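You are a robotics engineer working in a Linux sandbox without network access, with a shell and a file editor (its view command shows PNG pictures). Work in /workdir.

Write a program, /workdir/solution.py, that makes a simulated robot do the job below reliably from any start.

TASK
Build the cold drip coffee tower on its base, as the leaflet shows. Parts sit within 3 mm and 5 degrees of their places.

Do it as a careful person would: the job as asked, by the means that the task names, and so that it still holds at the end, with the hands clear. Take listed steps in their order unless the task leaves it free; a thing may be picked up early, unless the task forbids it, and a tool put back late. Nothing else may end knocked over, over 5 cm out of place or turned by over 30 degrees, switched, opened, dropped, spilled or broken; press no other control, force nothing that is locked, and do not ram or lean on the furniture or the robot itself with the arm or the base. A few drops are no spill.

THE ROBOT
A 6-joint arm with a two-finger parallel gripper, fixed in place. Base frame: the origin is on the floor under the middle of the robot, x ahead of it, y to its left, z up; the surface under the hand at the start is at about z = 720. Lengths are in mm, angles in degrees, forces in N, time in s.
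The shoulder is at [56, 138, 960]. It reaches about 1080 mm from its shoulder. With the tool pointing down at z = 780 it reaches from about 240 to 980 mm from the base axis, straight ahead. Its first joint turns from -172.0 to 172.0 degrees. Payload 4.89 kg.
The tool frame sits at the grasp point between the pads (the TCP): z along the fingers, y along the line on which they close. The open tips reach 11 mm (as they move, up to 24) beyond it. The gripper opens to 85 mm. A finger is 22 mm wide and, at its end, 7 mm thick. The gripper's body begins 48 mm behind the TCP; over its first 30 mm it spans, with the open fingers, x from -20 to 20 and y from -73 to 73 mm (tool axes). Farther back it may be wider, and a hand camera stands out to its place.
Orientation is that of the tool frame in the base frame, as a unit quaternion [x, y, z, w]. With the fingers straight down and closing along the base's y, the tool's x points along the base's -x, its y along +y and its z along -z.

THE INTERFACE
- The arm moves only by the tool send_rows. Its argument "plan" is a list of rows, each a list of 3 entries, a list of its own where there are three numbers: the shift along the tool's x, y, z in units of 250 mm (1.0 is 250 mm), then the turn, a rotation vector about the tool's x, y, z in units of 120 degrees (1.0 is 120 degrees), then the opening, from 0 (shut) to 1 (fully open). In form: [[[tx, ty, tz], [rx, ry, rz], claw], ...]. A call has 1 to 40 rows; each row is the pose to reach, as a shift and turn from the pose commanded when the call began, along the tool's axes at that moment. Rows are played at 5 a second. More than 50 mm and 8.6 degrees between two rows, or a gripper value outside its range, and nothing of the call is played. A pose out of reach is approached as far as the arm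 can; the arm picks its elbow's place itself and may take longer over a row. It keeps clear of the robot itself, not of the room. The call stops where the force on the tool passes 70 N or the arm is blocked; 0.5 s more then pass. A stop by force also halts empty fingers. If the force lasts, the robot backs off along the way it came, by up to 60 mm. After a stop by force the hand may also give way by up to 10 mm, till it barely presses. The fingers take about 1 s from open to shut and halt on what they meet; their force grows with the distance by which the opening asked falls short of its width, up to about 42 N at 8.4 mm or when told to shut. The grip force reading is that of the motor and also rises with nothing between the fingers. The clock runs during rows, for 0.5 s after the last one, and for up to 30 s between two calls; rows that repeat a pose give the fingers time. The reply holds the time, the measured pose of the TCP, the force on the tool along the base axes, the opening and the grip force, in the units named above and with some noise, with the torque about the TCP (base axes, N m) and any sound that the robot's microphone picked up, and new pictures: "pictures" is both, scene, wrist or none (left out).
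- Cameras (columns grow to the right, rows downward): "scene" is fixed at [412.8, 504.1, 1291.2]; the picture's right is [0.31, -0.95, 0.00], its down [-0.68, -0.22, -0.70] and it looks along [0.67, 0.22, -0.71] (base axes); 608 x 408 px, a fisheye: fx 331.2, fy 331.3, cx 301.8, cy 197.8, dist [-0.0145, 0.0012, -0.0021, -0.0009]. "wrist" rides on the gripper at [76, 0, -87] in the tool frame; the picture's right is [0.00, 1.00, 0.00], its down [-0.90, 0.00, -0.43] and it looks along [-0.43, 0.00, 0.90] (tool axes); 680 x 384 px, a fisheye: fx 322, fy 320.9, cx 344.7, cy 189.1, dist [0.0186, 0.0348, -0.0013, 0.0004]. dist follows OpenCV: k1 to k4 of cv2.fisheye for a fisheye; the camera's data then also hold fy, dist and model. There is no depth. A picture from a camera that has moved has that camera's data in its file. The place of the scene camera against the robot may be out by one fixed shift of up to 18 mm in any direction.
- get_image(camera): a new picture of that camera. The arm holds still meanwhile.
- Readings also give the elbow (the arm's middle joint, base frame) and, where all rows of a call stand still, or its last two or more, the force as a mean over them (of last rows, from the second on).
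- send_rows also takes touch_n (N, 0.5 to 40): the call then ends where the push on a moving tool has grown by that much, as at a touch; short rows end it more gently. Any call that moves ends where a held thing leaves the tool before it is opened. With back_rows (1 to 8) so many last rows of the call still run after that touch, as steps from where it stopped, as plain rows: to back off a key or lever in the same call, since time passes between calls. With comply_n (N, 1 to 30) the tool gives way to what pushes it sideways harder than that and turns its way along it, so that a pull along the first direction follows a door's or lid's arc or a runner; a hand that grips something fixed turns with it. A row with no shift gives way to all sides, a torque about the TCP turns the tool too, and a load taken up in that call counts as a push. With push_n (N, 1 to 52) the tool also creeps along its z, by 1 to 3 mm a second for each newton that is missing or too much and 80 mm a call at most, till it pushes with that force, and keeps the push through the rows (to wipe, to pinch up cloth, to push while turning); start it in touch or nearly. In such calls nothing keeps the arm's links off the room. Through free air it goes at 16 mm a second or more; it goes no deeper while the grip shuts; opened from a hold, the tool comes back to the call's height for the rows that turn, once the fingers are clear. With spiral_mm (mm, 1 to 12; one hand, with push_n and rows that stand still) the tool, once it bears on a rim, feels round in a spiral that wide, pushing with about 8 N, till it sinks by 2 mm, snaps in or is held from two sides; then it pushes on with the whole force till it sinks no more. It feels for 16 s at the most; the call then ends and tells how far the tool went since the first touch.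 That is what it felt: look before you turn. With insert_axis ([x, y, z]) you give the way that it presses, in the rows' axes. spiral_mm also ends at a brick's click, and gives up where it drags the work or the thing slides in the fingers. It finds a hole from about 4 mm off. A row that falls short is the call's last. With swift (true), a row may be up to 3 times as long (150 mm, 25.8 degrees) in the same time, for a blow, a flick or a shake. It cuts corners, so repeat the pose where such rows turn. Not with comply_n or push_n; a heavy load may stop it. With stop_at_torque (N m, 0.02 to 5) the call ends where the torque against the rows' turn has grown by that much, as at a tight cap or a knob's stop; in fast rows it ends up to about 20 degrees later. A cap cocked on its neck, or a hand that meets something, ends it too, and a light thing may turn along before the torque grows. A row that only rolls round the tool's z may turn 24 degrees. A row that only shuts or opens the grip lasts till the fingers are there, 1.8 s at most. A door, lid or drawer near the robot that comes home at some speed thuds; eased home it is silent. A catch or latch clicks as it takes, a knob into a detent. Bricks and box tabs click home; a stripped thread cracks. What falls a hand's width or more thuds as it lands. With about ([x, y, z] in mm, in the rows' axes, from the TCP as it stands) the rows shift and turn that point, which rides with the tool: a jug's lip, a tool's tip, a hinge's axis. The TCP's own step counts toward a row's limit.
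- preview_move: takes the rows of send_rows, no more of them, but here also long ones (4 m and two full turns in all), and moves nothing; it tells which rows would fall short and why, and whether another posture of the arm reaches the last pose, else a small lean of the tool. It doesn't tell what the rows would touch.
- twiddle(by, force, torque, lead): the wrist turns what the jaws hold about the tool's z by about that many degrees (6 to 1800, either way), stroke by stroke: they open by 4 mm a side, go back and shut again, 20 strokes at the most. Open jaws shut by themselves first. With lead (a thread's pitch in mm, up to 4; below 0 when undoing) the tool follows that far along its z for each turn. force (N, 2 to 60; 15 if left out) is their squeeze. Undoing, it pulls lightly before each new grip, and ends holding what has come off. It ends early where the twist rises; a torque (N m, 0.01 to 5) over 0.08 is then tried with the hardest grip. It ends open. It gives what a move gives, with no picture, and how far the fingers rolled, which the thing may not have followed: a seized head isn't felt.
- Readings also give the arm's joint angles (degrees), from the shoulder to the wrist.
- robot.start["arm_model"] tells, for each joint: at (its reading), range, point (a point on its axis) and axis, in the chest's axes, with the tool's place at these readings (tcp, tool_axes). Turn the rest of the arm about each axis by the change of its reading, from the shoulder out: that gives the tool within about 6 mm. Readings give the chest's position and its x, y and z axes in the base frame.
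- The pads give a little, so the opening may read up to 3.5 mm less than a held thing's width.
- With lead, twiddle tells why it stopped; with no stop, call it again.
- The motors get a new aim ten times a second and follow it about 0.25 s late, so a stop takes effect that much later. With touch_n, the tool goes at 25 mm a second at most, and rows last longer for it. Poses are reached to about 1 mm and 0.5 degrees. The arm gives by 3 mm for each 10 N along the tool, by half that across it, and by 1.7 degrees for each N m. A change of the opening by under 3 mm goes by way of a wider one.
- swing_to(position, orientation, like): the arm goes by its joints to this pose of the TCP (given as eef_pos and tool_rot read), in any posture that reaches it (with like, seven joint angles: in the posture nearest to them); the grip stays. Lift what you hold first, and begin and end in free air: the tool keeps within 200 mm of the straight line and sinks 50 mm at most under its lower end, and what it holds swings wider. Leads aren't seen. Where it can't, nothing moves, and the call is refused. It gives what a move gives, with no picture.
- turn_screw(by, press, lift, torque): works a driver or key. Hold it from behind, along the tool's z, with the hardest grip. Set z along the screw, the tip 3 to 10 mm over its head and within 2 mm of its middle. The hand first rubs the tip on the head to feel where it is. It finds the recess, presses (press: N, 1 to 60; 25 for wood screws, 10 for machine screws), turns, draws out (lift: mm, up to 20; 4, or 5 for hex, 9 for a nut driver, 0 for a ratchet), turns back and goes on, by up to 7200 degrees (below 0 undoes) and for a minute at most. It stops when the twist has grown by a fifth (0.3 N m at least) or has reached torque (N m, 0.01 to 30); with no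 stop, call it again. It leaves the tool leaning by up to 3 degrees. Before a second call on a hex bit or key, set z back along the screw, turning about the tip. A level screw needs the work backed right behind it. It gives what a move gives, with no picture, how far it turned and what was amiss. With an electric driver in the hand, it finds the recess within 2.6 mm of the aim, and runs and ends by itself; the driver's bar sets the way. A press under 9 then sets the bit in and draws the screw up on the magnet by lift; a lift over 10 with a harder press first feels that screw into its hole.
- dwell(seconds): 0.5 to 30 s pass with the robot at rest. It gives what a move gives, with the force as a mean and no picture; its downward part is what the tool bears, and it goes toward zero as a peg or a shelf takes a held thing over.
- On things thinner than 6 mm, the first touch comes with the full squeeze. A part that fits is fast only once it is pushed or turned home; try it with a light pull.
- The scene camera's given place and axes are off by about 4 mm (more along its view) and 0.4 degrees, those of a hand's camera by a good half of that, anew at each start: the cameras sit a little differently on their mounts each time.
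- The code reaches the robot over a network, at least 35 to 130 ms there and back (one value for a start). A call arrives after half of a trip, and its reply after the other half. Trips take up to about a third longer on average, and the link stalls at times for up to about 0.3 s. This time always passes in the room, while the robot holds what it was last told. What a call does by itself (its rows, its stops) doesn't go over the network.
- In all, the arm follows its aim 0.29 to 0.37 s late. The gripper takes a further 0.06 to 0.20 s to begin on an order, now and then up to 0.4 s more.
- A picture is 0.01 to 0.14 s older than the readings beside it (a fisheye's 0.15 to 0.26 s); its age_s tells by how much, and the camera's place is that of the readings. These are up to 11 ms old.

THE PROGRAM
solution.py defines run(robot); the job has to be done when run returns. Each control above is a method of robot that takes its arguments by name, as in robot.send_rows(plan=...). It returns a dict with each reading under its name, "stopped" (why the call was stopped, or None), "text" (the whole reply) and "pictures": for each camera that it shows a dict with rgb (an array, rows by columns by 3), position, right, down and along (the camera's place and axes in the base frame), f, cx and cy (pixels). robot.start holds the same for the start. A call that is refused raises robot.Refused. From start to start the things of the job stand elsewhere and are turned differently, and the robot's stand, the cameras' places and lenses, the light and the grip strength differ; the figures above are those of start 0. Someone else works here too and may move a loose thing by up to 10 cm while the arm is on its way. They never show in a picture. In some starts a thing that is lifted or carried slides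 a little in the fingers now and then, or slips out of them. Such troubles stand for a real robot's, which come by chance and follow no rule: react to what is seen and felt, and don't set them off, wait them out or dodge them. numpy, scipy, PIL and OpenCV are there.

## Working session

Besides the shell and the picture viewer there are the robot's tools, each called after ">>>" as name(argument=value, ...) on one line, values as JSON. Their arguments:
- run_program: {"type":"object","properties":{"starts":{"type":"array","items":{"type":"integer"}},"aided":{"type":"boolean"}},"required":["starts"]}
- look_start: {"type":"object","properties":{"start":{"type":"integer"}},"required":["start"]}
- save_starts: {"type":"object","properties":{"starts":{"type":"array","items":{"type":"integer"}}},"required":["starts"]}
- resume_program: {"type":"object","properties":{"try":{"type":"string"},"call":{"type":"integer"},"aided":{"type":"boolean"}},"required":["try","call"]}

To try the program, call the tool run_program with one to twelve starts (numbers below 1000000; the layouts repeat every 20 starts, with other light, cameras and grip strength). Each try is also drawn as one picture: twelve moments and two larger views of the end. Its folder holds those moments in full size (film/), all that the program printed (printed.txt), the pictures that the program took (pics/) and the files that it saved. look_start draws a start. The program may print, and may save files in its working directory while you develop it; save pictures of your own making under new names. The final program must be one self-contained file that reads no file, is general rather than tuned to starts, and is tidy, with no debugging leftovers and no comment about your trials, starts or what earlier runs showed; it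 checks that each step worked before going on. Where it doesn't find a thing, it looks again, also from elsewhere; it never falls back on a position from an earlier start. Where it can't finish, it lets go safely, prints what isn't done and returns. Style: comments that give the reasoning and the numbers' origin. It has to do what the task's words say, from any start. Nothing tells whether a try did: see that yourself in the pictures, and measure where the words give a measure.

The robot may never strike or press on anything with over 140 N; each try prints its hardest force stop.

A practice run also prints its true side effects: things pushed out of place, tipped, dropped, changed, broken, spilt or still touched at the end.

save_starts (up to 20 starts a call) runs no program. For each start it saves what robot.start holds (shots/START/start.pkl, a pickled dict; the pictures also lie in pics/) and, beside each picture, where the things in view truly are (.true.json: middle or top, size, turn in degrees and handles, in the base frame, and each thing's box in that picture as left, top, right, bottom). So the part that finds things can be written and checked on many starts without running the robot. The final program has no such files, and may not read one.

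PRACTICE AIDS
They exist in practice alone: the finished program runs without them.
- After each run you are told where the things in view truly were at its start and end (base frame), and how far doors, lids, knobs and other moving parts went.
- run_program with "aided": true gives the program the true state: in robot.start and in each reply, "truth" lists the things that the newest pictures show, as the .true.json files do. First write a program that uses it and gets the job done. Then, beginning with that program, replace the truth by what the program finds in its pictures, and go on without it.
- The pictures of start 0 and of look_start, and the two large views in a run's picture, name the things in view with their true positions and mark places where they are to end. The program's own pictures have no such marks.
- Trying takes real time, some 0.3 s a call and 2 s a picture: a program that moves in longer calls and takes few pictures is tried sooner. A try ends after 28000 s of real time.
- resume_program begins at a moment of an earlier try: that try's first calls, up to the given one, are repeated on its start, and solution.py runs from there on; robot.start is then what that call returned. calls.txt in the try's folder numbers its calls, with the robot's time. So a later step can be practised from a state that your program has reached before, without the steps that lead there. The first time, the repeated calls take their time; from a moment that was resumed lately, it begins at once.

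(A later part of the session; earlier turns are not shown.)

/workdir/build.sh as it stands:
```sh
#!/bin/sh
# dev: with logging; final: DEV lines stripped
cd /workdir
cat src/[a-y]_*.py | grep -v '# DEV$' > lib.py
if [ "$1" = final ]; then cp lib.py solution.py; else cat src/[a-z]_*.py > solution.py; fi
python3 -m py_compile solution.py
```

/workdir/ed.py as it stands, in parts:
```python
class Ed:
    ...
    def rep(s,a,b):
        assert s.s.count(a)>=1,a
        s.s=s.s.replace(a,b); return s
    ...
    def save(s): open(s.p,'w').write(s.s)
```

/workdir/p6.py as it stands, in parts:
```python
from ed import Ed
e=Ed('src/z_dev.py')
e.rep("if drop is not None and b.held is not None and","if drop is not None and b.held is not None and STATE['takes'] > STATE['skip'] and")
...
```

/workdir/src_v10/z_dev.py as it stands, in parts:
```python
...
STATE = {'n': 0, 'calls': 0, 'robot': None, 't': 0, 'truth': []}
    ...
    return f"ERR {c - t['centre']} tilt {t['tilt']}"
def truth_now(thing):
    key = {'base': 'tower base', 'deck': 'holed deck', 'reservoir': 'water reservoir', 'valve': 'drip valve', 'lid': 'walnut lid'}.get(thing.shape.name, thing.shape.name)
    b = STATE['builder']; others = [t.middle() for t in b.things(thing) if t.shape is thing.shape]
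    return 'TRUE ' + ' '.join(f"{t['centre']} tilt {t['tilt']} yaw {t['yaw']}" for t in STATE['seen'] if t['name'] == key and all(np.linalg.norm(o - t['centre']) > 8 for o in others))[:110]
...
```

>>> run_program(starts=[261,262,263,264,247,268,249,253,255,256,258,259])

```text
start 261: the program ran to its end; ended at 829 s after 465 calls; force stops 0; side effects: none; picture: runs/033_start261/film.png
truly, at the start (base frame, mm): tower base middle [541.0, 278.0, 737.0], turned -42.0 degrees; pale post middle [275.0, 303.0, 786.0], turned -50.0 degrees; pale post middle [348.0, 296.0, 786.0], turned -50.0 degrees; pale post middle [355.0, 369.0, 786.0], turned -50.0 degrees; pale post middle [429.0, 362.0, 786.0], turned -50.0 degrees; holed deck middle [617.0, 416.0, 737.0], turned -45.0 degrees; dark post middle [308.0, 263.0, 786.0], turned -50.0 degrees; dark post middle [315.0, 336.0, 786.0], turned -50.0 degrees; dark post middle [388.0, 329.0, 786.0], turned -50.0 degrees; dark post middle [395.0, 402.0, 786.0], turned -50.0 degrees; holed deck middle [727.0, 305.0, 737.0], turned -45.0 degrees; catch glass middle [552.0, 91.0, 753.0], turned 47.0 degrees; cork ring middle [658.0, 45.0, 727.0], turned 125.0 degrees; coffee chamber middle [489.0, 141.0, 758.0], turned 24.0 degrees; drip spreader middle [294.0, 412.0, 740.0], turned 144.0 degrees; water reservoir middle [623.0, 178.0, 757.0], turned 128.0 degrees
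truly, at the end (base frame, mm): tower base middle [541.0, 278.0, 737.0], turned -42.0 degrees; pale post middle [551.0, 215.0, 797.0], turned -30.0 degrees; pale post middle [532.0, 341.0, 797.0], turned -15.0 degrees; pale post middle [477.0, 283.0, 797.0], turned -30.0 degrees; pale post middle [605.0, 274.0, 797.0], turned -30.0 degrees; holed deck middle [542.0, 278.0, 834.0], turned 137.0 degrees; dark post middle [477.0, 283.0, 895.0], turned -60.0 degrees; dark post middle [551.0, 214.0, 895.0], turned -75.0 degrees; dark post middle [605.0, 274.0, 895.0], turned -60.0 degrees; dark post middle [532.0, 341.0, 896.0], turned -60.0 degrees; holed deck middle [541.0, 278.0, 944.0], turned 137.0 degrees; catch glass middle [541.0, 279.0, 767.0], turned 62.0 degrees; cork ring middle [541.0, 278.0, 801.0], turned 156.0 degrees; coffee chamber middle [542.0, 278.0, 863.0], turned 39.0 degrees; drip spreader middle [541.0, 278.0, 894.0], turned 114.0 degrees; water reservoir middle [541.0, 278.0, 974.0], turned 38.0 degrees
valve: the fingers did not close on it; trying again
^^^^^^^^^^^^^
  File "solution.py", line 1425, in seek
    for part.pose in self.guesses(part):
                     ~~~~~~~~~~~~^^^^^^
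  File "solution.py", line 1407, in guesses
    note('guesses', turned, [(round(float(s), 2), apply(p, shape.middle()).round().tolist()) for s, p in found if not self.taken(shape, p)][:3], truth_now(part))  # DEV
                                                                                                                                                 ~~~~~~~~~^^^^^^
  File "solution.py", line 1865, in truth_now
    b = STATE['builder']; others = [t.middle() for t in b.things(thing) if t.shape is thing.shape]
        ~~~~~^^^^^^^^^^^
KeyError: 'builder'

start 262: the program ran to its end; ended at 978 s after 607 calls; force stops 0; side effects: none; picture: runs/033_start262/film.png
truly, at the start (base frame, mm): tower base middle [532.0, 341.0, 737.0], turned -63.0 degrees; pale post middle [317.0, 450.0, 786.0], turned -46.0 degrees; pale post middle [390.0, 449.0, 786.0], turned -46.0 degrees; pale post middle [392.0, 523.0, 786.0], turned -46.0 degrees; pale post middle [465.0, 521.0, 786.0], turned -46.0 degrees; holed deck middle [617.0, 486.0, 737.0], turned -45.0 degrees; dark post middle [353.0, 413.0, 786.0], turned -46.0 degrees; dark post middle [354.0, 486.0, 786.0], turned -46.0 degrees; dark post middle [428.0, 485.0, 786.0], turned -46.0 degrees; dark post middle [429.0, 559.0, 786.0], turned -46.0 degrees; holed deck middle [727.0, 376.0, 737.0], turned -45.0 degrees; catch glass middle [392.0, 279.0, 753.0], turned -171.0 degrees; cork ring middle [469.0, 182.0, 727.0], turned -128.0 degrees; coffee chamber middle [296.0, 205.0, 758.0], turned -100.0 degrees; drip spreader middle [583.0, 202.0, 740.0], turned 136.0 degrees; water reservoir middle [768.0, 224.0, 757.0], turned 51.0 degrees
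truly, at the end (base frame, mm): tower base middle [532.0, 341.0, 737.0], turned -63.0 degrees; pale post middle [519.0, 278.0, 797.0], turned -105.0 degrees; pale post middle [474.0, 368.0, 797.0], turned -15.0 degrees; pale post middle [546.0, 404.0, 797.0], turned -105.0 degrees; holed deck middle [532.0, 341.0, 834.0], turned -64.0 degrees; dark post middle [474.0, 368.0, 895.0], turned -60.0 degrees; dark post middle [518.0, 279.0, 895.0], turned -75.0 degrees; dark post middle [546.0, 404.0, 895.0], turned -59.0 degrees; dark post middle [591.0, 315.0, 895.0], turned -74.0 degrees; holed deck middle [533.0, 341.0, 944.0], turned -64.0 degrees; coffee chamber middle [533.0, 341.0, 863.0], turned -10.0 degrees; water reservoir middle [532.0, 341.0, 974.0], turned 66.0 degrees; drip valve middle [532.0, 341.0, 966.0], turned 93.0 degrees; walnut lid middle [532.0, 341.0, 1019.0], turned -171.0 degrees; shelf rest middle [672.0, 431.0, 726.0], turned -45.0 degrees
The tower is built.

start 263: the program ran to its end; ended at 442 s after 248 calls; force stops 0; side effects: none; picture: runs/033_start263/film.png
truly, at the start (base frame, mm): tower base middle [645.0, 252.0, 737.0], turned -38.0 degrees; pale post middle [436.0, 331.0, 786.0], turned -45.0 degrees; pale post middle [509.0, 331.0, 786.0], turned -45.0 degrees; pale post middle [509.0, 404.0, 786.0], turned -45.0 degrees; pale post middle [583.0, 404.0, 786.0], turned -45.0 degrees; holed deck middle [723.0, 380.0, 737.0], turned -45.0 degrees; dark post middle [472.0, 294.0, 786.0], turned -45.0 degrees; dark post middle [472.0, 368.0, 786.0], turned -45.0 degrees; dark post middle [546.0, 368.0, 786.0], turned -45.0 degrees; dark post middle [546.0, 441.0, 786.0], turned -45.0 degrees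; holed deck middle [833.0, 270.0, 737.0], turned -45.0 degrees; catch glass middle [711.0, -74.0, 753.0], turned -163.0 degrees; cork ring middle [791.0, 166.0, 727.0], turned 136.0 degrees; coffee chamber middle [549.0, 135.0, 758.0], turned 122.0 degrees; drip spreader middle [426.0, 409.0, 740.0], turned 133.0 degrees; water reservoir middle [687.0, 102.0, 757.0], turned 137.0 degrees
truly, at the end (base frame, mm): tower base middle [645.0, 252.0, 737.0], turned -38.0 degrees; pale post middle [659.0, 189.0, 797.0], turned -45.0 degrees; pale post middle [630.0, 314.0, 797.0], turned -30.0 degrees; pale post middle [581.0, 251.0, 797.0], turned -30.0 degrees; pale post middle [708.0, 252.0, 797.0], turned -30.0 degrees; holed deck middle [644.0, 251.0, 834.0], turned 142.0 degrees; dark post middle [472.0, 294.0, 786.0], turned -45.0 degrees; dark post middle [472.0, 368.0, 786.0], turned -45.0 degrees; dark post middle [546.0, 368.0, 786.0], turned -45.0 degrees; dark post middle [546.0, 441.0, 786.0], turned -45.0 degrees; holed deck middle [833.0, 270.0, 737.0], turned -45.0 degrees; catch glass middle [645.0, 252.0, 767.0], turned -132.0 degrees; cork ring middle [645.0, 252.0, 801.0], turned 136.0 degrees; coffee chamber middle [548.0, 133.0, 758.0], turned 124.0 degrees; drip spreader middle [426.0, 409.0, 740.0], turned 133.0 degrees; water reservoir middle [687.0, 102.0, 757.0], turned 137.0 degrees
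coffee chamber: it slipped out of the fingers; trying again
^^^^^^^^^^^^^
  File "solution.py", line 1425, in seek
    for part.pose in self.guesses(part):
                     ~~~~~~~~~~~~^^^^^^
  File "solution.py", line 1407, in guesses
    note('guesses', turned, [(round(float(s), 2), apply(p, shape.middle()).round().tolist()) for s, p in found if not self.taken(shape, p)][:3], truth_now(part))  # DEV
                                                                                                                                                 ~~~~~~~~~^^^^^^
  File "solution.py", line 1865, in truth_now
    b = STATE['builder']; others = [t.middle() for t in b.things(thing) if t.shape is thing.shape]
        ~~~~~^^^^^^^^^^^
KeyError: 'builder'

start 264: the program ran to its end; ended at 702 s after 388 calls; force stops 0; side effects: none; picture: runs/033_start264/film.png
truly, at the start (base frame, mm): tower base middle [558.0, 256.0, 737.0], turned -36.0 degrees; pale post middle [283.0, 430.0, 786.0], turned -42.0 degrees; pale post middle [356.0, 434.0, 786.0], turned -42.0 degrees; pale post middle [352.0, 508.0, 786.0], turned -42.0 degrees; pale post middle [425.0, 512.0, 786.0], turned -42.0 degrees; holed deck middle [571.0, 458.0, 737.0], turned -46.0 degrees; dark post middle [321.0, 395.0, 786.0], turned -42.0 degrees; dark post middle [317.0, 469.0, 786.0], turned -42.0 degrees; dark post middle [391.0, 473.0, 786.0], turned -42.0 degrees; dark post middle [387.0, 546.0, 786.0], turned -42.0 degrees; holed deck middle [679.0, 346.0, 737.0], turned -46.0 degrees; catch glass middle [421.0, 315.0, 753.0], turned -74.0 degrees; cork ring middle [663.0, 173.0, 727.0], turned -47.0 degrees; coffee chamber middle [587.0, 92.0, 758.0], turned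 -169.0 degrees; drip spreader middle [449.0, 420.0, 740.0], turned -42.0 degrees; water reservoir middle [772.0, 206.0, 757.0], turned 82.0 degrees
truly, at the end (base frame, mm): tower base middle [559.0, 256.0, 737.0], turned -36.0 degrees; pale post middle [575.0, 194.0, 797.0], turned -30.0 degrees; pale post middle [542.0, 318.0, 797.0], turned -30.0 degrees; pale post middle [494.0, 253.0, 797.0], turned -30.0 degrees; pale post middle [622.0, 258.0, 797.0], turned -30.0 degrees; holed deck middle [558.0, 255.0, 834.0], turned 143.0 degrees; dark post middle [441.0, 310.0, 776.0], turned -58.0 degrees; dark post middle [494.0, 252.0, 896.0], turned -75.0 degrees; dark post middle [622.0, 258.0, 895.0], turned -76.0 degrees; dark post middle [542.0, 318.0, 896.0], turned -75.0 degrees; holed deck middle [679.0, 346.0, 737.0], turned -46.0 degrees; catch glass middle [559.0, 256.0, 767.0], turned -89.0 degrees; coffee chamber middle [558.0, 255.0, 863.0], turned -154.0 degrees; drip spreader middle [558.0, 255.0, 894.0], turned -42.0 degrees; water reservoir middle [772.0, 206.0, 757.0], turned 82.0 degrees; drip valve middle [311.0, 281.0, 729.0], turned 24.0 degrees
dark post: it slipped out of the fingers; trying again
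^^^^^^^^^^^^^
  File "solution.py", line 1425, in seek
    for part.pose in self.guesses(part):
                     ~~~~~~~~~~~~^^^^^^
  File "solution.py", line 1407, in guesses
    note('guesses', turned, [(round(float(s), 2), apply(p, shape.middle()).round().tolist()) for s, p in found if not self.taken(shape, p)][:3], truth_now(part))  # DEV
                                                                                                                                                 ~~~~~~~~~^^^^^^
  File "solution.py", line 1865, in truth_now
    b = STATE['builder']; others = [t.middle() for t in b.things(thing) if t.shape is thing.shape]
        ~~~~~^^^^^^^^^^^
KeyError: 'builder'

start 247: the program ran to its end; ended at 985 s after 542 calls; force stops 0; side effects: none; picture: runs/033_start247/film.png
truly, at the start (base frame, mm): tower base middle [536.0, 287.0, 737.0], turned -41.0 degrees; pale post middle [220.0, 356.0, 786.0], turned -35.0 degrees; pale post middle [292.0, 369.0, 786.0], turned -35.0 degrees; pale post middle [279.0, 441.0, 786.0], turned -35.0 degrees; pale post middle [351.0, 454.0, 786.0], turned -35.0 degrees; holed deck middle [533.0, 489.0, 737.0], turned -44.0 degrees; dark post middle [263.0, 326.0, 786.0], turned -35.0 degrees; dark post middle [249.0, 399.0, 786.0], turned -35.0 degrees; dark post middle [322.0, 412.0, 786.0], turned -35.0 degrees; dark post middle [309.0, 484.0, 786.0], turned -35.0 degrees; holed deck middle [645.0, 380.0, 737.0], turned -44.0 degrees; catch glass middle [701.0, 62.0, 753.0], turned -17.0 degrees; cork ring middle [741.0, 279.0, 727.0], turned -152.0 degrees; coffee chamber middle [463.0, 134.0, 758.0], turned -2.0 degrees; drip spreader middle [338.0, 197.0, 740.0],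 turned 132.0 degrees; water reservoir middle [634.0, 140.0, 757.0], turned 30.0 degrees
truly, at the end (base frame, mm): tower base middle [536.0, 287.0, 737.0], turned -41.0 degrees; pale post middle [473.0, 290.0, 797.0], turned -30.0 degrees; pale post middle [525.0, 351.0, 797.0], turned -30.0 degrees; holed deck middle [537.0, 288.0, 834.0], turned 139.0 degrees; dark post middle [472.0, 290.0, 895.0], turned -60.0 degrees; dark post middle [547.0, 224.0, 895.0], turned -60.0 degrees; dark post middle [525.0, 351.0, 895.0], turned -45.0 degrees; dark post middle [600.0, 285.0, 895.0], turned -73.0 degrees; holed deck middle [536.0, 288.0, 944.0], turned 139.0 degrees; water reservoir middle [537.0, 288.0, 974.0], turned 45.0 degrees; walnut lid middle [536.0, 288.0, 1019.0], turned -6.0 degrees; shelf rest middle [589.0, 434.0, 726.0], turned -44.0 degrees; tower leaflet middle [751.0, 510.0, 853.0], turned -45.0 degrees
The tower is built.

start 268: the program ran to its end; ended at 1010 s after 559 calls; force stops 0; side effects: none; picture: runs/033_start268/film.png
truly, at the start (base frame, mm): tower base middle [420.0, 309.0, 737.0], turned -51.0 degrees; pale post middle [227.0, 390.0, 786.0], turned -29.0 degrees; pale post middle [298.0, 410.0, 786.0], turned -29.0 degrees; pale post middle [278.0, 481.0, 786.0], turned -29.0 degrees; pale post middle [349.0, 501.0, 786.0], turned -29.0 degrees; holed deck middle [511.0, 451.0, 737.0], turned -45.0 degrees; dark post middle [272.0, 365.0, 786.0], turned -29.0 degrees; dark post middle [252.0, 436.0, 786.0], turned -29.0 degrees; dark post middle [323.0, 455.0, 786.0], turned -29.0 degrees; dark post middle [303.0, 526.0, 786.0], turned -29.0 degrees; holed deck middle [621.0, 341.0,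 737.0], turned -45.0 degrees; catch glass middle [530.0, 215.0, 753.0], turned 77.0 degrees; cork ring middle [651.0, 168.0, 727.0], turned -98.0 degrees; coffee chamber middle [319.0, 146.0, 758.0], turned 116.0 degrees; drip spreader middle [253.0, 263.0, 740.0], turned 147.0 degrees; water reservoir middle [490.0, 102.0, 757.0], turned -120.0 degrees
truly, at the end (base frame, mm): tower base middle [420.0, 309.0, 737.0], turned -51.0 degrees; pale post middle [420.0, 245.0, 797.0], turned -30.0 degrees; pale post middle [358.0, 323.0, 797.0], turned -15.0 degrees; pale post middle [482.0, 295.0, 797.0], turned -30.0 degrees; holed deck middle [421.0, 309.0, 834.0], turned 129.0 degrees; dark post middle [420.0, 374.0, 895.0], turned -45.0 degrees; dark post middle [420.0, 245.0, 895.0], turned -61.0 degrees; dark post middle [482.0, 295.0, 895.0], turned -60.0 degrees; dark post middle [357.0, 323.0, 895.0], turned -45.0 degrees; holed deck middle [420.0, 309.0, 944.0], turned 128.0 degrees; catch glass middle [420.0, 309.0, 767.0], turned 92.0 degrees; coffee chamber middle [420.0, 308.0, 863.0], turned -124.0 degrees; water reservoir middle [420.0, 308.0, 974.0], turned -90.0 degrees; walnut lid middle [420.0, 309.0, 1019.0], turned -18.0 degrees; shelf rest middle [566.0, 396.0, 726.0], turned -45.0 degrees
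The tower is built.

start 249: the program ran to its end; ended at 812 s after 457 calls; force stops 0; side effects: none; picture: runs/033_start249/film.png
truly, at the start (base frame, mm): tower base middle [577.0, 294.0, 737.0], turned 43.0 degrees; pale post middle [339.0, 460.0, 786.0], turned -42.0 degrees; pale post middle [412.0, 464.0, 786.0], turned -42.0 degrees; pale post middle [408.0, 537.0, 786.0], turned -42.0 degrees; pale post middle [482.0, 541.0, 786.0], turned -42.0 degrees; holed deck middle [617.0, 486.0, 737.0], turned -45.0 degrees; dark post middle [377.0, 425.0, 786.0], turned -42.0 degrees; dark post middle [373.0, 499.0, 786.0], turned -42.0 degrees; dark post middle [447.0, 502.0, 786.0], turned -42.0 degrees; dark post middle [443.0, 576.0, 786.0], turned -42.0 degrees; holed deck middle [727.0, 376.0, 737.0], turned -45.0 degrees; catch glass middle [595.0, 47.0, 753.0], turned -17.0 degrees; cork ring middle [710.0, 113.0, 727.0], turned -25.0 degrees; coffee chamber middle [411.0, 212.0, 758.0], turned 87.0 degrees; drip spreader middle [423.0, 362.0, 740.0], turned 170.0 degrees; water reservoir middle [683.0, 218.0, 757.0], turned 53.0 degrees
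truly, at the end (base frame, mm): tower base middle [577.0, 294.0, 737.0], turned 43.0 degrees; pale post middle [641.0, 299.0, 797.0], turned -30.0 degrees; pale post middle [513.0, 290.0, 797.0], turned -30.0 degrees; pale post middle [567.0, 231.0, 797.0], turned -30.0 degrees; pale post middle [586.0, 358.0, 797.0], turned -15.0 degrees; holed deck middle [577.0, 294.0, 834.0], turned -137.0 degrees; dark post middle [640.0, 299.0, 896.0], turned -60.0 degrees; dark post middle [568.0, 231.0, 895.0], turned -75.0 degrees; dark post middle [586.0, 359.0, 896.0], turned -60.0 degrees; dark post middle [512.0, 290.0, 895.0], turned -75.0 degrees; holed deck middle [577.0, 295.0, 944.0], turned -137.0 degrees; catch glass middle [577.0, 295.0, 767.0], turned 13.0 degrees; coffee chamber middle [577.0, 295.0, 863.0], turned 89.0 degrees; drip spreader middle [577.0, 295.0, 894.0], turned -175.0 degrees; water reservoir middle [577.0, 295.0, 974.0], turned -19.0 degrees; drip valve middle [326.0, 502.0, 732.0], turned 82.0 degrees
^^^^^^^^^^^^^
  File "solution.py", line 1425, in seek
    for part.pose in self.guesses(part):
                     ~~~~~~~~~~~~^^^^^^
  File "solution.py", line 1407, in guesses
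    note('guesses', turned, [(round(float(s), 2), apply(p, shape.middle()).round().tolist()) for s, p in found if not self.taken(shape, p)][:3], truth_now(part))  # DEV
                                                                                                                                                 ~~~~~~~~~^^^^^^
  File "solution.py", line 1865, in truth_now
    b = STATE['builder']; others = [t.middle() for t in b.things(thing) if t.shape is thing.shape]
        ~~~~~^^^^^^^^^^^
KeyError: 'builder'

start 253: the program ran to its end; ended at 1001 s after 553 calls; force stops 0; side effects: none; picture: runs/033_start253/film.png
truly, at the start (base frame, mm): tower base middle [489.0, 274.0, 737.0], turned -47.0 degrees; pale post middle [185.0, 371.0, 786.0], turned -60.0 degrees; pale post middle [256.0, 352.0, 786.0], turned -60.0 degrees; pale post middle [275.0, 423.0, 786.0], turned -60.0 degrees; pale post middle [346.0, 404.0, 786.0], turned -60.0 degrees; holed deck middle [546.0, 416.0, 737.0], turned -45.0 degrees; dark post middle [211.0, 326.0, 786.0], turned -60.0 degrees; dark post middle [230.0, 397.0, 786.0], turned -60.0 degrees; dark post middle [301.0, 378.0, 786.0], turned -60.0 degrees; dark post middle [320.0, 449.0, 786.0], turned -60.0 degrees; holed deck middle [656.0, 305.0, 737.0], turned -45.0 degrees; catch glass middle [483.0, 76.0, 753.0], turned 164.0 degrees; cork ring middle [558.0, 29.0, 727.0], turned -136.0 degrees; coffee chamber middle [375.0, 220.0, 758.0], turned 126.0 degrees; drip spreader middle [424.0, 137.0, 740.0], turned 14.0 degrees; water reservoir middle [733.0, 208.0, 757.0], turned -158.0 degrees
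truly, at the end (base frame, mm): tower base middle [489.0, 274.0, 737.0], turned -47.0 degrees; pale post middle [493.0, 209.0, 797.0], turned -120.0 degrees; pale post middle [425.0, 283.0, 797.0], turned -120.0 degrees; pale post middle [484.0, 338.0, 797.0], turned -120.0 degrees; holed deck middle [489.0, 273.0, 834.0], turned -47.0 degrees; dark post middle [494.0, 209.0, 895.0], turned 0.0 degrees; dark post middle [425.0, 283.0, 895.0], turned -90.0 degrees; dark post middle [483.0, 338.0, 895.0], turned -75.0 degrees; dark post middle [552.0, 265.0, 895.0], turned -90.0 degrees; holed deck middle [489.0, 274.0, 944.0], turned 133.0 degrees; catch glass middle [489.0, 274.0, 767.0], turned -165.0 degrees; coffee chamber middle [488.0, 274.0, 863.0], turned 126.0 degrees; drip spreader middle [488.0, 274.0, 894.0], turned 30.0 degrees; water reservoir middle [488.0, 274.0, 974.0], turned -143.0 degrees; drip valve middle [488.0, 274.0, 966.0], turned 116.0 degrees; walnut lid middle [488.0, 274.0, 1019.0], turned -164.0 degrees
The tower is built.

start 255: the program ran to its end; ended at 898 s after 512 calls; force stops 0; side effects: none; picture: runs/033_start255/film.png
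truly, at the start (base frame, mm): tower base middle [764.0, 273.0, 737.0], turned 147.0 degrees; pale post middle [514.0, 453.0, 786.0], turned -47.0 degrees; pale post middle [587.0, 451.0, 786.0], turned -47.0 degrees; pale post middle [590.0, 524.0, 786.0], turned -47.0 degrees; pale post middle [663.0, 522.0, 786.0], turned -47.0 degrees; holed deck middle [793.0, 451.0, 737.0], turned -45.0 degrees; dark post middle [549.0, 415.0, 786.0], turned -47.0 degrees; dark post middle [552.0, 489.0, 786.0], turned -47.0 degrees; dark post middle [625.0, 486.0, 786.0], turned -47.0 degrees; dark post middle [628.0, 560.0, 786.0], turned -47.0 degrees; holed deck middle [904.0, 341.0, 737.0], turned -45.0 degrees; catch glass middle [566.0, 254.0, 753.0], turned -154.0 degrees; cork ring middle [803.0, 46.0, 727.0], turned -173.0 degrees; coffee chamber middle [462.0, 314.0, 758.0], turned -69.0 degrees; drip spreader middle [658.0, 396.0, 740.0], turned -89.0 degrees; water reservoir middle [673.0, 112.0, 757.0], turned -147.0 degrees
truly, at the end (base frame, mm): tower base middle [764.0, 273.0, 737.0], turned 147.0 degrees; pale post middle [744.0, 334.0, 797.0], turned -29.0 degrees; pale post middle [700.0, 267.0, 797.0], turned -29.0 degrees; pale post middle [828.0, 279.0, 797.0], turned -30.0 degrees; holed deck middle [763.0, 273.0, 944.0], turned -33.0 degrees; dark post middle [784.0, 212.0, 895.0], turned -76.0 degrees; dark post middle [701.0, 267.0, 895.0], turned -60.0 degrees; dark post middle [828.0, 279.0, 895.0], turned -60.0 degrees; dark post middle [744.0, 334.0, 895.0], turned -61.0 degrees; holed deck middle [764.0, 272.0, 834.0], turned 147.0 degrees; catch glass middle [764.0, 273.0, 767.0], turned -158.0 degrees; coffee chamber middle [764.0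, 272.0, 863.0], turned -84.0 degrees; drip spreader middle [763.0, 272.0, 894.0], turned -104.0 degrees; water reservoir middle [763.0, 273.0, 974.0], turned -132.0 degrees; drip valve middle [640.0, 638.0, 731.0], turned -143.0 degrees; peg board middle [608.0, 506.0, 736.0], turned -47.0 degrees
^^^^^^^^^^^^^
  File "solution.py", line 1425, in seek
    for part.pose in self.guesses(part):
                     ~~~~~~~~~~~~^^^^^^
  File "solution.py", line 1407, in guesses
    note('guesses', turned, [(round(float(s), 2), apply(p, shape.middle()).round().tolist()) for s, p in found if not self.taken(shape, p)][:3], truth_now(part))  # DEV
                                                                                                                                                 ~~~~~~~~~^^^^^^
  File "solution.py", line 1865, in truth_now
    b = STATE['builder']; others = [t.middle() for t in b.things(thing) if t.shape is thing.shape]
        ~~~~~^^^^^^^^^^^
KeyError: 'builder'

start 256: the program ran to its end; ended at 922 s after 535 calls; force stops 0; side effects: none; picture: runs/033_start256/film.png
truly, at the start (base frame, mm): tower base middle [720.0, 321.0, 737.0], turned -48.0 degrees; pale post middle [452.0, 342.0, 786.0], turned -41.0 degrees; pale post middle [526.0, 348.0, 786.0], turned -41.0 degrees; pale post middle [520.0, 421.0, 786.0], turned -41.0 degrees; pale post middle [593.0, 427.0, 786.0], turned -41.0 degrees; holed deck middle [779.0, 458.0, 737.0], turned -45.0 degrees; dark post middle [492.0, 308.0, 786.0], turned -41.0 degrees; dark post middle [486.0, 381.0, 786.0], turned -41.0 degrees; dark post middle [559.0, 387.0, 786.0], turned -41.0 degrees; dark post middle [554.0, 461.0, 786.0], turned -41.0 degrees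; holed deck middle [890.0, 348.0, 737.0], turned -45.0 degrees; catch glass middle [712.0, 83.0, 753.0], turned -37.0 degrees; cork ring middle [824.0, 12.0, 727.0], turned 115.0 degrees; coffee chamber middle [667.0, 165.0, 758.0], turned -137.0 degrees; drip spreader middle [604.0, 268.0, 740.0], turned -25.0 degrees; water reservoir middle [982.0, 206.0, 757.0], turned 9.0 degrees
truly, at the end (base frame, mm): tower base middle [720.0, 321.0, 737.0], turned -48.0 degrees; pale post middle [724.0, 257.0, 797.0], turned -30.0 degrees; pale post middle [657.0, 332.0, 797.0], turned -30.0 degrees; pale post middle [783.0, 311.0, 797.0], turned -30.0 degrees; holed deck middle [720.0, 321.0, 834.0], turned -48.0 degrees; dark post middle [716.0, 386.0, 895.0], turned -45.0 degrees; dark post middle [724.0, 257.0, 895.0], turned -60.0 degrees; dark post middle [783.0, 311.0, 895.0], turned -45.0 degrees; dark post middle [656.0, 332.0, 895.0], turned -60.0 degrees; holed deck middle [720.0, 321.0, 944.0], turned 132.0 degrees; catch glass middle [720.0, 321.0, 767.0], turned -22.0 degrees; cork ring middle [720.0, 321.0, 801.0], turned 145.0 degrees; coffee chamber middle [720.0, 321.0, 863.0], turned -122.0 degrees; drip spreader middle [719.0, 322.0, 894.0], turned -24.0 degrees; water reservoir middle [720.0, 321.0, 974.0], turned 25.0 degrees; drip valve middle [719.0, 320.0, 966.0], turned -109.0 degrees
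The tower is built.

start 258: the program ran to its end; ended at 1047 s after 589 calls; force stops 0; side effects: none; picture: runs/033_start258/film.png
truly, at the start (base frame, mm): tower base middle [629.0, 247.0, 737.0], turned -45.0 degrees; pale post middle [410.0, 369.0, 786.0], turned -41.0 degrees; pale post middle [483.0, 374.0, 786.0], turned -41.0 degrees; pale post middle [479.0, 447.0, 786.0], turned -41.0 degrees; pale post middle [552.0, 452.0, 786.0], turned -41.0 degrees; holed deck middle [687.0, 384.0, 737.0], turned -42.0 degrees; dark post middle [449.0, 335.0, 786.0], turned -41.0 degrees; dark post middle [444.0, 408.0, 786.0], turned -41.0 degrees; dark post middle [518.0, 413.0, 786.0], turned -41.0 degrees; dark post middle [513.0, 486.0, 786.0], turned -41.0 degrees; holed deck middle [803.0, 280.0, 737.0], turned -42.0 degrees; catch glass middle [911.0, 172.0, 753.0], turned -62.0 degrees; cork ring middle [596.0, 35.0, 727.0], turned -159.0 degrees; coffee chamber middle [422.0, 125.0, 758.0], turned -83.0 degrees; drip spreader middle [555.0, 336.0, 740.0], turned -50.0 degrees; water reservoir middle [690.0, 89.0, 757.0], turned -113.0 degrees
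truly, at the end (base frame, mm): tower base middle [629.0, 247.0, 737.0], turned -45.0 degrees; pale post middle [622.0, 311.0, 797.0], turned -30.0 degrees; pale post middle [566.0, 255.0, 797.0], turned -30.0 degrees; holed deck middle [630.0, 248.0, 834.0], turned -45.0 degrees; dark post middle [565.0, 255.0, 895.0], turned -45.0 degrees; dark post middle [636.0, 184.0, 895.0], turned -75.0 degrees; dark post middle [693.0, 241.0, 895.0], turned -60.0 degrees; dark post middle [622.0, 312.0, 895.0], turned -60.0 degrees; holed deck middle [630.0, 248.0, 944.0], turned -45.0 degrees; catch glass middle [630.0, 247.0, 767.0], turned -41.0 degrees; coffee chamber middle [630.0, 248.0, 863.0], turned -69.0 degrees; water reservoir middle [630.0, 247.0, 974.0], turned -98.0 degrees; drip valve middle [629.0, 248.0, 966.0], turned 93.0 degrees; walnut lid middle [630.0, 247.0, 1019.0], turned 71.0 degrees; shelf rest middle [745.0, 332.0, 726.0], turned -42.0 degrees
deck: it does not sit right; trying again
The tower is built.

start 259: the program ran to its end; ended at 931 s after 574 calls; force stops 0; side effects: none; picture: runs/033_start259/film.png
truly, at the start (base frame, mm): tower base middle [636.0, 227.0, 737.0], turned 20.0 degrees; pale post middle [417.0, 406.0, 786.0], turned -37.0 degrees; pale post middle [490.0, 417.0, 786.0], turned -37.0 degrees; pale post middle [479.0, 490.0, 786.0], turned -37.0 degrees; pale post middle [552.0, 501.0, 786.0], turned -37.0 degrees; holed deck middle [687.0, 416.0, 737.0], turned -45.0 degrees; dark post middle [459.0, 376.0, 786.0], turned -37.0 degrees; dark post middle [448.0, 448.0, 786.0], turned -37.0 degrees; dark post middle [521.0, 459.0, 786.0], turned -37.0 degrees; dark post middle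 [510.0, 532.0, 786.0], turned -37.0 degrees; holed deck middle [798.0, 305.0, 737.0], turned -45.0 degrees; catch glass middle [714.0, 39.0, 753.0], turned -23.0 degrees; cork ring middle [555.0, 10.0, 727.0], turned 37.0 degrees; coffee chamber middle [486.0, 126.0, 758.0], turned -48.0 degrees; drip spreader middle [433.0, 279.0, 740.0], turned -56.0 degrees; water reservoir middle [898.0, 176.0, 757.0], turned 124.0 degrees
truly, at the end (base frame, mm): tower base middle [636.0, 227.0, 737.0], turned 20.0 degrees; pale post middle [575.0, 247.0, 797.0], turned -30.0 degrees; pale post middle [602.0, 172.0, 797.0], turned -45.0 degrees; pale post middle [669.0, 282.0, 797.0], turned -31.0 degrees; holed deck middle [636.0, 226.0, 834.0], turned -160.0 degrees; dark post middle [575.0, 247.0, 895.0], turned -45.0 degrees; dark post middle [696.0, 207.0, 895.0], turned -75.0 degrees; dark post middle [669.0, 282.0, 895.0], turned -60.0 degrees; dark post middle [602.0, 172.0, 895.0], turned -76.0 degrees; holed deck middle [635.0, 227.0, 944.0], turned -160.0 degrees; catch glass middle [637.0, 226.0, 767.0], turned 7.0 degrees; coffee chamber middle [636.0, 227.0, 863.0], turned -32.0 degrees; drip spreader middle [636.0, 227.0, 894.0], turned -57.0 degrees; water reservoir middle [636.0, 228.0, 974.0], turned 139.0 degrees; drip valve middle [635.0, 227.0, 966.0], turned 116.0 degrees; walnut lid middle [636.0, 228.0, 1019.0], turned 28.0 degrees
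The tower is built.
```

```bash
cd /workdir && python3 - <<'E'
from ed import Ed
e=Ed('src/z_dev.py')
e.rep("def truth_now(thing):\n","def truth_now(thing):\n    if 'builder' not in STATE: return ''\n")
e.save()
E
./build.sh final; for s in 261 262 263 264 247 268 249 253 255 256 259; do echo "== $s"; awk '/STEP/{p=/deck/} p' runs/033_start$s/log.txt | grep -E "take|grip|inspect|PRINT|STOP|SOUND" | sed -E 's/ +/ /g' | cut -c1-110; done; echo == 258;  awk '/STEP/{p=/deck/} p' runs/033_start258/log.txt | sed -E 's/ +/ /g' | cut -c1-150
```

```text
== 261
[212 v54] take deck [616.7 415.5 732. ] yaw,pitch [135. -8.] open 55 room 5.99
[221 v56] grip 38.80 30.90 miss [ 0.6 0.7 -0.2] F [0.2, -0.1, 0.2]
[238 v60] inspect deck 0.81 [ 0.9 -0.1 0. -0.1 -0. 0. ] k0.81 m0.81 
[384 v96] take deck [726.9 305.2 732. ] yaw,pitch [135. -8.] open 55 room 13.78
[393 v98] grip 39.00 30.60 miss [-0.2 0.2 -0.1] F [0.1, -0.1, 2.7]
[410 v102] inspect deck 0.77 [-0.4 0.4 0. -0. -0.1 0. ] k0.77 m0.76 
== 262
[256 v60] take deck [616.8 486.3 732. ] yaw,pitch [-45.1 0. ] open 47 room 6.87
[266 v62] grip 38.20 40.90 miss [-1.3 -0.5 1.5] F [-0.1, 0.7, 0.5]
[282 v66] inspect deck 0.78 [-0.6 -0.5 0. 0. 0. -0. ] k0.78 m0.78 
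[453 v102] take deck [726.9 375.8 732. ] yaw,pitch [-45.1 0. ] open 55 room 10.82
[462 v104] grip 38.30 38.90 miss [0.7 0. 0.7] F [1.2, -0.1, -0.1]
[481 v108] inspect deck 0.76 [ 0.8 -0.8 0. 0. 0. 0. ] k0.76 m0.76 
== 263
[204 v54] take deck [722.9 380.4 732. ] yaw,pitch [134.9 0. ] open 55 room 5.37
[212 v56] grip 38.00 29.30 miss [ 0.2 -0.4 0.5] F [-0.3, 0.4, 2.3]
[229 v60] inspect deck 0.81 [-0.2 -1. 0. 0.1 -0.1 -0. ] k0.81 m0.80 
== 264
[209 v54] take deck [571.1 458.3 732. ] yaw,pitch [133.7 0. ] open 55 room 15.50
[218 v56] grip 38.10 33.90 miss [ 0.2 0.5 -0.9] F [-0.2, -0.8, 0.8]
[235 v60] inspect deck 0.81 [-0.9 -0.7 0. 0. -0.1 -0.1] k0.81 m0.81 
== 247
[223 v57] take deck [532.9 488.8 732. ] yaw,pitch [136.1 0. ] open 55 room 15.52
[232 v59] grip 37.80 36.60 miss [ 0.6 0.8 -0.3] F [0.1, 0.1, 1.1]
[250 v63] inspect deck 0.82 [ 0.5 0.2 0. 0.1 0.1 -0.2] k0.82 m0.82 
[403 v99] take deck [645.3 380.6 732. ] yaw,pitch [-133.9 -8. ] open 65 room 5.96
[411 v101] grip 48.60 37.00 miss [0.3 0.3 0.3] F [0.0, -0.3, 0.3]
[428 v105] inspect deck 0.72 [-0.3 0.4 0. -0. -0. -0.1] k0.72 m0.71 
== 268
[231 v60] take deck [510.7 451.4 732. ] yaw,pitch [135. 0.] open 55 room 8.23
[239 v62] grip 38.30 20.70 miss [-0.5 -0.3 -0.2] F [-0.2, -0.2, -0.4]
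[258 v66] inspect deck 0.83 [ 0.7 -0.4 0. 0.1 0.1 -0.1] k0.83 m0.83 
[408 v102] take deck [620.9 340.9 732. ] yaw,pitch [135. -8.] open 55 room 15.46
[416 v104] grip 39.00 20.50 miss [ 0.6 -0.7 0.2] F [-0.4, 0.1, 0.2]
[434 v108] inspect deck 0.77 [-0.4 0.2 0. -0. 0. -0.5] k0.77 m0.77 
== 249
[222 v57] take deck [616.8 486.6 732. ] yaw,pitch [135. 0.] open 55 room 15.47
[230 v59] grip 38.30 33.10 miss [-0.8 0.3 -0.3] F [-0.9, -0.5, 1.7]
[246 v63] inspect deck 0.85 [ 0.6 -0.5 0. 0. 0.1 0.2] k0.85 m0.84 
[392 v99] take deck [727. 376.3 732. ] yaw,pitch [135. -26.] open 55 room 11.71
[401 v101] grip 39.90 32.80 miss [ 0. 0.3 -0.6] F [-0.2, -0.1, -0.3]
[417 v105] inspect deck 0.79 [ 0.3 0.4 0. 0. -0.1 -0. ] k0.79 m0.78 
== 253
[235 v60] take deck [546.1 415.4 732. ] yaw,pitch [-45. -16.] open 47 room 5.99
[243 v62] grip 39.60 32.80 miss [-0.4 0.8 -0.1] F [-0.3, 0.1, 0.8]
[259 v66] inspect deck 0.79 [ 0.4 -0.8 0. -0. -0.1 0.1] k0.79 m0.78 
[411 v102] take deck [656.4 305.1 732. ] yaw,pitch [135. -8.] open 55 room 6.32
[420 v104] grip 39.10 32.10 miss [-0.5 0.7 -0. ] F [0.4, 0.0, 0.5]
[438 v108] inspect deck 0.78 [-0. 0.2 0. 0. -0.1 -0.2] k0.78 m0.78 
== 255
[241 v57] take deck [903.4 340.7 732. ] yaw,pitch [-135. 0.] open 65 room 9.90
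[251 v59] grip 47.80 40.10 miss [-1.1 0.5 1.4] F [0.0, -0.5, 0.8]
[271 v63] inspect deck 0.79 [ 0.2 -1.1 0. 0.1 0. 0.1] k0.79 m0.79 
[436 v99] take deck [793.3 451. 732. ] yaw,pitch [-45. -26.] open 55 room 15.56
[444 v101] grip 39.60 41.40 miss [ 0.3 -1.6 1.7] F [0.0, 0.4, -0.6]
[462 v105] inspect deck 0.79 [-0.6 -0.1 0. -0. 0. 0. ] k0.79 m0.80 
== 256
[206 v54] take deck [779. 457.5 732. ] yaw,pitch [45.4 0. ] open 65 room 9.94
[214 v56] grip 48.20 24.60 miss [ 0. 0.3 -0.1] F [-0.5, 0.5, 0.5]
[230 v60] inspect deck 0.77 [ 0.2 -0.6 0. -0. 0. 0.2] k0.77 m0.77 
[387 v99] take deck [889.9 348.2 732. ] yaw,pitch [135.5 -8. ] open 55 room 7.58
[396 v101] grip 38.70 24.40 miss [-0.3 0.3 0.2] F [-0.3, -0.3, -0.7]
[413 v105] inspect deck 0.78 [ 0.2 -0.3 0. 0.1 -0.1 -0. ] k0.78 m0.78 
== 259
[252 v60] take deck [687.3 415.8 732. ] yaw,pitch [135. 0.] open 55 room 15.46
[260 v62] grip 37.70 32.00 miss [-0.3 -0.9 1.2] F [-0.8, 0.4, 0.0]
[278 v66] inspect deck 0.82 [ 0.7 -0.7 0. 0.1 -0. 0.2] k0.82 m0.83 
[439 v102] take deck [797.5 305.5 732. ] yaw,pitch [134.9 -16. ] open 55 room 10.98
[448 v104] grip 39.10 31.10 miss [ 0.3 -0. 0.7] F [-0.3, -0.1, 2.9]
[464 v108] inspect deck 0.76 [ 0.2 -0.1 0. -0.1 0. -0. ] k0.76 m0.76 
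== 258
[236 v60] STEP 6 deck t 439.30
[236 v60] take deck [687.7 384.2 732. ] yaw,pitch [-42. 0.] open 55 room 12.50
[239 v61] spot deck 0.80 [687.6 384.5 732. ] tilt 0.00 
[241 v62] fit deck 1 0.82 moved [-0.1 -0.3 0. ] [ 0. 0. -0.1] 
[241 v62] fit deck 2 0.84 moved [0.1 0.1 0. ] [0. 0. 0.1] 
[244 v62] grip 38.20 27.60 miss [ 0.2 -0.3 0.6] F [-0.2, 0.8, 0.4]
[245 v62] put 18.78 [-45. 0.]
[248 v63] hold 0.80 [-0.2 -0.2 -0. 0.2 0.1 -0.1] w 38.20 
[248 v63] fit pale post 1 0.63 moved [-0.1 0. 0. ] [-0.1 -0. 0. ] 
[248 v63] fit pale post 1 0.71 moved [-0.3 0.4 0. ] [ 0.1 0.1 -0. ] 
[248 v63] fit pale post 1 0.73 moved [-0.3 0.2 0. ] [ 0. 0. -0.] 
[248 v63] fit pale post 1 0.57 moved [-0.1 0.7 0. ] [ 0.2 -0.1 -0. ] 
[251 v64] hold 0.77 [-0.1 -0. 0. 0.1 0. 0. ] w 38.20 
[253 v64] down 3 [0. 0.] short -0.03 at [ 1.7 -0.4] F [-0.4, 1.1, 0.2] True
[260 v66] inspect deck 0.80 [ 1.2 -0.2 0. 0.1 0. -0.1] k0.80 m0.80 
[406 v102] STEP 13 deck t 731.70
[406 v102] take deck [803.5 279.9 732. ] yaw,pitch [-42. 0.] open 47 room 8.46
[409 v103] spot deck 0.79 [803.4 280. 732. ] tilt 0.00 
[411 v104] fit deck 1 0.81 moved [0.2 0. 0. ] [ 0. 0. -0.1] 
[411 v104] fit deck 2 0.83 moved [-0.1 -0. 0. ] [0. 0. 0.] 
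[414 v104] grip 38.00 29.10 miss [-0.5 -0.4 0.6] F [0.2, 0.2, 0.9]
[416 v104] put 23.58 [-45.2 0. ]
[419 v105] follow deck k0.20 m0.50 [-1.1 0.2 12. -2.3 -8.1 0.8] kept [-0.3 -0.4 0.2 -0.5 -0.9 -0.3]
[419 v105] hold 0.50 [-1.1 0.2 12. -2.3 -8.1 0.8] w 39.50 
[419 v105] fit dark post 1 0.72 moved [-0.1 0.1 0. ] [-0. 0. 0.] 
[419 v105] fit dark post 1 0.70 moved [-0.2 0.1 0. ] [ 0. 0.1 -0. ] 
[419 v105] fit dark post 1 0.67 moved [ 0.4 -0.4 0. ] [-0.2 -0.2 -0. ] 
[419 v105] fit dark post 1 0.61 moved [ 0.2 -0.1 0. ] [-0.1 -0. -0. ] 
[422 v106] follow deck k0.45 m0.53 [-0.5 -0.7 -0.8 -2.5 2. -0.3] kept [-0.1 0. 0.2 -0.1 0.1 0.2]
[422 v106] hold 0.53 [-0.5 -0.7 -0.8 -2.5 2. -0.3] w 39.50 
[424 v106] down 3 [0. 0.] short 1.37 at [ 0.4 -1. ] F [0.5, 0.5, -0.8] True
[425 v106] down 8 [0. 0.] short 1.37 at [ 0.3 -1.2] F [0.0, 0.4, 2.4] True
[432 v108] follow deck k0.40 m0.60 [ 1. 1.4 5.4 -1.9 -0. 0.3] kept [1.1 0.7 0. 0.1 0.1 0.6]
[432 v108] inspect deck 0.60 [ 1.7 0.3 5.4 -1.4 1.3 0.3] k0.40 m0.60 [ 1. 1.4 5.4 -1.9 -0. 0.3] 
[432 v108] PRINT deck: it does not sit right; trying again
[432 v108] SETBACK deck it does not sit right
[433 v108] take deck [631.1 248.4 944.4] yaw,pitch [-44.8 -0. ] open 55 room 22.97
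[436 v109] fit deck 1 0.60 moved [ 0. -1. 0.] [ 0. -0. 1.1] 
[438 v110] fit deck 1 0.62 moved [-0.2 0.1 0. ] [-0. -0. 0.2] 
[438 v110] fit deck 2 0.63 moved [ 0.1 -0.1 0. ] [ 0. 0. -0.1] 
[441 v110] grip 38.60 27.70 miss [ 0.1 0.7 -0.7] F [0.0, 0.5, 0.9]
[442 v110] put 22.22 [-45.1 0. ]
[445 v111] follow deck k0.62 m0.77 [-0.1 -0.2 1.5 4.6 -1.6 -0.1] kept [ 0.4 -0.2 0.1 0.6 0.1 -0.5]
[445 v111] hold 0.77 [-0.1 -0.2 1.5 4.6 -1.6 -0.1] w 38.60 
[445 v111] fit dark post 1 0.72 moved [ 0.2 -0.2 0. ] [-0. 0.1 -0. ] 
[445 v111] fit dark post 1 0.72 moved [ 0.2 -0.4 0. ] [-0.1 0. -0. ] 
[445 v111] fit dark post 1 0.67 moved [-0. -0.5 0. ] [-0. 0.1 0. ] 
[445 v111] fit dark post 1 0.57 moved [ 0.3 -0.3 0. ] [-0.1 0.1 0. ] 
[448 v112] hold 0.76 [-0.1 0.1 0. 0.1 0. 0.1] w 38.60 
[450 v112] down 3 [0. 0.] short -0.27 at [ 0.3 -0.4] F [-0.6, 0.6, 0.2] True
[457 v114] inspect deck 0.74 [ 0.2 -0.1 0. -0. -0. 0.1] k0.74 m0.75 
```

```bash
cd /workdir && for s in 261 249 255; do echo "== $s"; grep -E "valve" runs/033_start$s/log.txt | head -4 | sed -E 's/ +/ /g' | cut -c1-170; awk '/STEP/{p=/valve/} p' runs/033_start$s/log.txt | sed -E 's/ +/ /g' | cut -c1-170 | head -24; done; grep -n "def take_stock" -A32 src/e_task.py | grep -v "# DEV"; diff solution.py final_d.py
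```

```text
== 261
[52 v16] found valve 0.46 [541.1 547.7] 
[434 v108] STEP 15 valve t 763.60
[434 v108] take valve [541.1 547.7 731. ] yaw,pitch [-64.8 -20. ] open 30.50 room 6.13
[438 v109] spot valve 0.49 [538.8 552.7 741. ] tilt 92.73 
[434 v108] STEP 15 valve t 763.60
[434 v108] take valve [541.1 547.7 731. ] yaw,pitch [-64.8 -20. ] open 30.50 room 6.13
[438 v109] spot valve 0.49 [538.8 552.7 741. ] tilt 92.73 
[438 v109] take valve [538.8 552.7 741. ] yaw,pitch [-64.8 -20. ] open 30.50 room 14.95
[441 v110] spot valve 0.61 [539.6 551.2 742.4] tilt 95.65 
[443 v111] follow valve k0.41 m0.51 [-2.8 0.2 0. -0. 0.6 0. ] kept [-0.7 -0. 0. 0. -0. -0.2]
[443 v111] fit valve 1 0.51 moved [-1. 2.5 0.8] [0.5 0.3 0. ] 
[443 v111] fit valve 2 0.50 moved [ 0.1 -0.1 -0.2] [-0.1 -0.1 -0.1] 
[446 v111] grip 0.10 20.70 miss [ 0.7 -0.4 0. ] F [-1.1, 0.6, 3.8]
[448 v111] PRINT valve: the fingers did not close on it; trying again
[448 v111] SETBACK valve the fingers did not close on it
[456 v113] RELOCATE rack 0.88 [0. 0.1 0. 0. 0. 0.1]
[456 v113] follow valve k0.09 m0.22 [-3.8 -3.9 0. -3.8 -3.1 0. ] kept [ 1.7 2.4 0. 0.2 -0.1 -0. ]
[456 v113] fit valve 2 0.22 moved [-3.8 -3.9 0. ] [-3.8 -3.1 0. ] 
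[465 v116] Traceback (most recent call last):
 File "solution.py", line 1981, in run
 try: real_run(spy)
 ~~~~~~~~^^^^^
 File "solution.py", line 1833, in run
 builder.build()
 ~~~~~~~~~~~~~^^
 File "solution.py", line 1810, in build
 self.fit(VALVE, self.middle_of(reservoir, 17 - 25)) # its collar on the reservoir's floor
 ~~~~~~~~^^^^^^^^^^^^^^^^^^^^^^^^^^^^^^^^^^^^^^^^^^^
== 249
[442 v111] STEP 15 valve t 785.40
[448 v113] follow valve k0.05 m0.24 [-2.6 -2.1 0. 3.9 -3.1 -0. ] kept [ 0.6 -0.6 0. -0. -0. -0. ]
[448 v113] fit valve 2 0.24 moved [-2.6 -2.1 0. ] [ 3.9 -3.1 -0. ] 
[442 v111] STEP 15 valve t 785.40
[448 v113] RELOCATE rack 0.86 [-0.1 0. 0. 0. 0. -0. ]
[448 v113] follow valve k0.05 m0.24 [-2.6 -2.1 0. 3.9 -3.1 -0. ] kept [ 0.6 -0.6 0. -0. -0. -0. ]
[448 v113] fit valve 2 0.24 moved [-2.6 -2.1 0. ] [ 3.9 -3.1 -0. ] 
[457 v116] Traceback (most recent call last):
 File "solution.py", line 1981, in run
 try: real_run(spy)
 ~~~~~~~~^^^^^
 File "solution.py", line 1833, in run
 builder.build()
 ~~~~~~~~~~~~~^^
 File "solution.py", line 1810, in build
 self.fit(VALVE, self.middle_of(reservoir, 17 - 25)) # its collar on the reservoir's floor
 ~~~~~~~~^^^^^^^^^^^^^^^^^^^^^^^^^^^^^^^^^^^^^^^^^^^
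 File "solution.py", line 1934, in dev_fit
 return real_fit(self, shape, seat)
 File "solution.py", line 1762, in fit
 part, trouble, arrived = self.next_part(shape), None, False
 ~~~~~~~~~~~~~~^^^^^^^
 File "solution.py", line 1956, in dev_next
 STATE['part'] = real_next(self, shape); return STATE['part']
 ~~~~~~~~~^^^^^^^^^^^^^
 File "solution.py", line 1757, in next_part
 self.seek(self.loose[-1])
== 255
[492 v111] STEP 15 valve t 860.40
[499 v113] follow valve k0.10 m0.27 [-4. -4.1 -0. -2.8 -1.8 -0. ] kept [ 2.1 1.8 0. 0.3 -0.2 -0. ]
[499 v113] fit valve 2 0.27 moved [-4. -4.1 0. ] [-2.8 -1.8 -0. ] 
[492 v111] STEP 15 valve t 860.40
[499 v113] RELOCATE rack 0.85 [-0.4 0.1 0. 0. 0. 0.1]
[499 v113] follow valve k0.10 m0.27 [-4. -4.1 -0. -2.8 -1.8 -0. ] kept [ 2.1 1.8 0. 0.3 -0.2 -0. ]
[499 v113] fit valve 2 0.27 moved [-4. -4.1 0. ] [-2.8 -1.8 -0. ] 
[502 v113] MISS 3.27
[507 v114] MISS 3.17
[512 v116] Traceback (most recent call last):
 File "solution.py", line 1981, in run
 try: real_run(spy)
 ~~~~~~~~^^^^^
 File "solution.py", line 1833, in run
 builder.build()
 ~~~~~~~~~~~~~^^
 File "solution.py", line 1810, in build
 self.fit(VALVE, self.middle_of(reservoir, 17 - 25)) # its collar on the reservoir's floor
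 ~~~~~~~~^^^^^^^^^^^^^^^^^^^^^^^^^^^^^^^^^^^^^^^^^^^
 File "solution.py", line 1934, in dev_fit
 return real_fit(self, shape, seat)
 File "solution.py", line 1762, in fit
 part, trouble, arrived = self.next_part(shape), None, False
 ~~~~~~~~~~~~~~^^^^^^^
 File "solution.py", line 1956, in dev_next
 STATE['part'] = real_next(self, shape); return STATE['part']
 ~~~~~~~~~^^^^^^^^^^^^^
407:    def take_stock(self):
408-        """Find everything, with more views from elsewhere as long as something is missing."""
409-        for turned in (0, -12, 12):
410-            with suppress(Setback):
411-                views = self.survey(turned)
412-                self.first_views = self.first_views or views[:]
413-                self.focus(views)
414-                if self.find_kit(views) and self.calibrate(views) and self.find_kit(views):
415-                    break
416-        else:
417-            raise Stuck('the base, the decks and the rack were not all found')
418-        views += self.sort_posts()
419-        # The valve may hide behind the posts; it lies too low to be in the way, so it can wait.
420-        if self.find_loose(views) - {VALVE}:
421-            views += self.survey(turned + 8)
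422-            self.find_loose(views)
423-        # From one side alone a narrow, tall vessel passes for a wide, low one behind it.
424-        count = len(views)
425-        for part in [t for t in self.loose if t.shape in LOOSE and t.shape is not VALVE]:
426-            if sum(view.sees(part.middle()[None], [part])[0] for view in views) < 3:
427-                with suppress(Setback):
428-                    views += self.look_down(part, 200, ALL_ROUND)
429-        if len(views) > count:
430-            self.find_loose(views)
431-        for score, place in self.candidates(Chart(views, around(self.rack, 260), 1.5, 50), PUMP):
432-            if score > LIKELY and not self.taken(PUMP, place):
433-                self.fixtures.append(Thing(PUMP, place))
435-        self.measure(self.base, self.look_down(self.base, 125, (90, -90)))
436-
437-    def focus(self, views):
438-        """The views only fall on each other if the camera's height on its mount is right to about
439-        4 mm. Take the height at which a deck shows best."""
259d258
<             .fill(7, 12, half=(210, 5), y=-5)  # the stand's lip, 12 high and 5 in front of the sheet's foot
```

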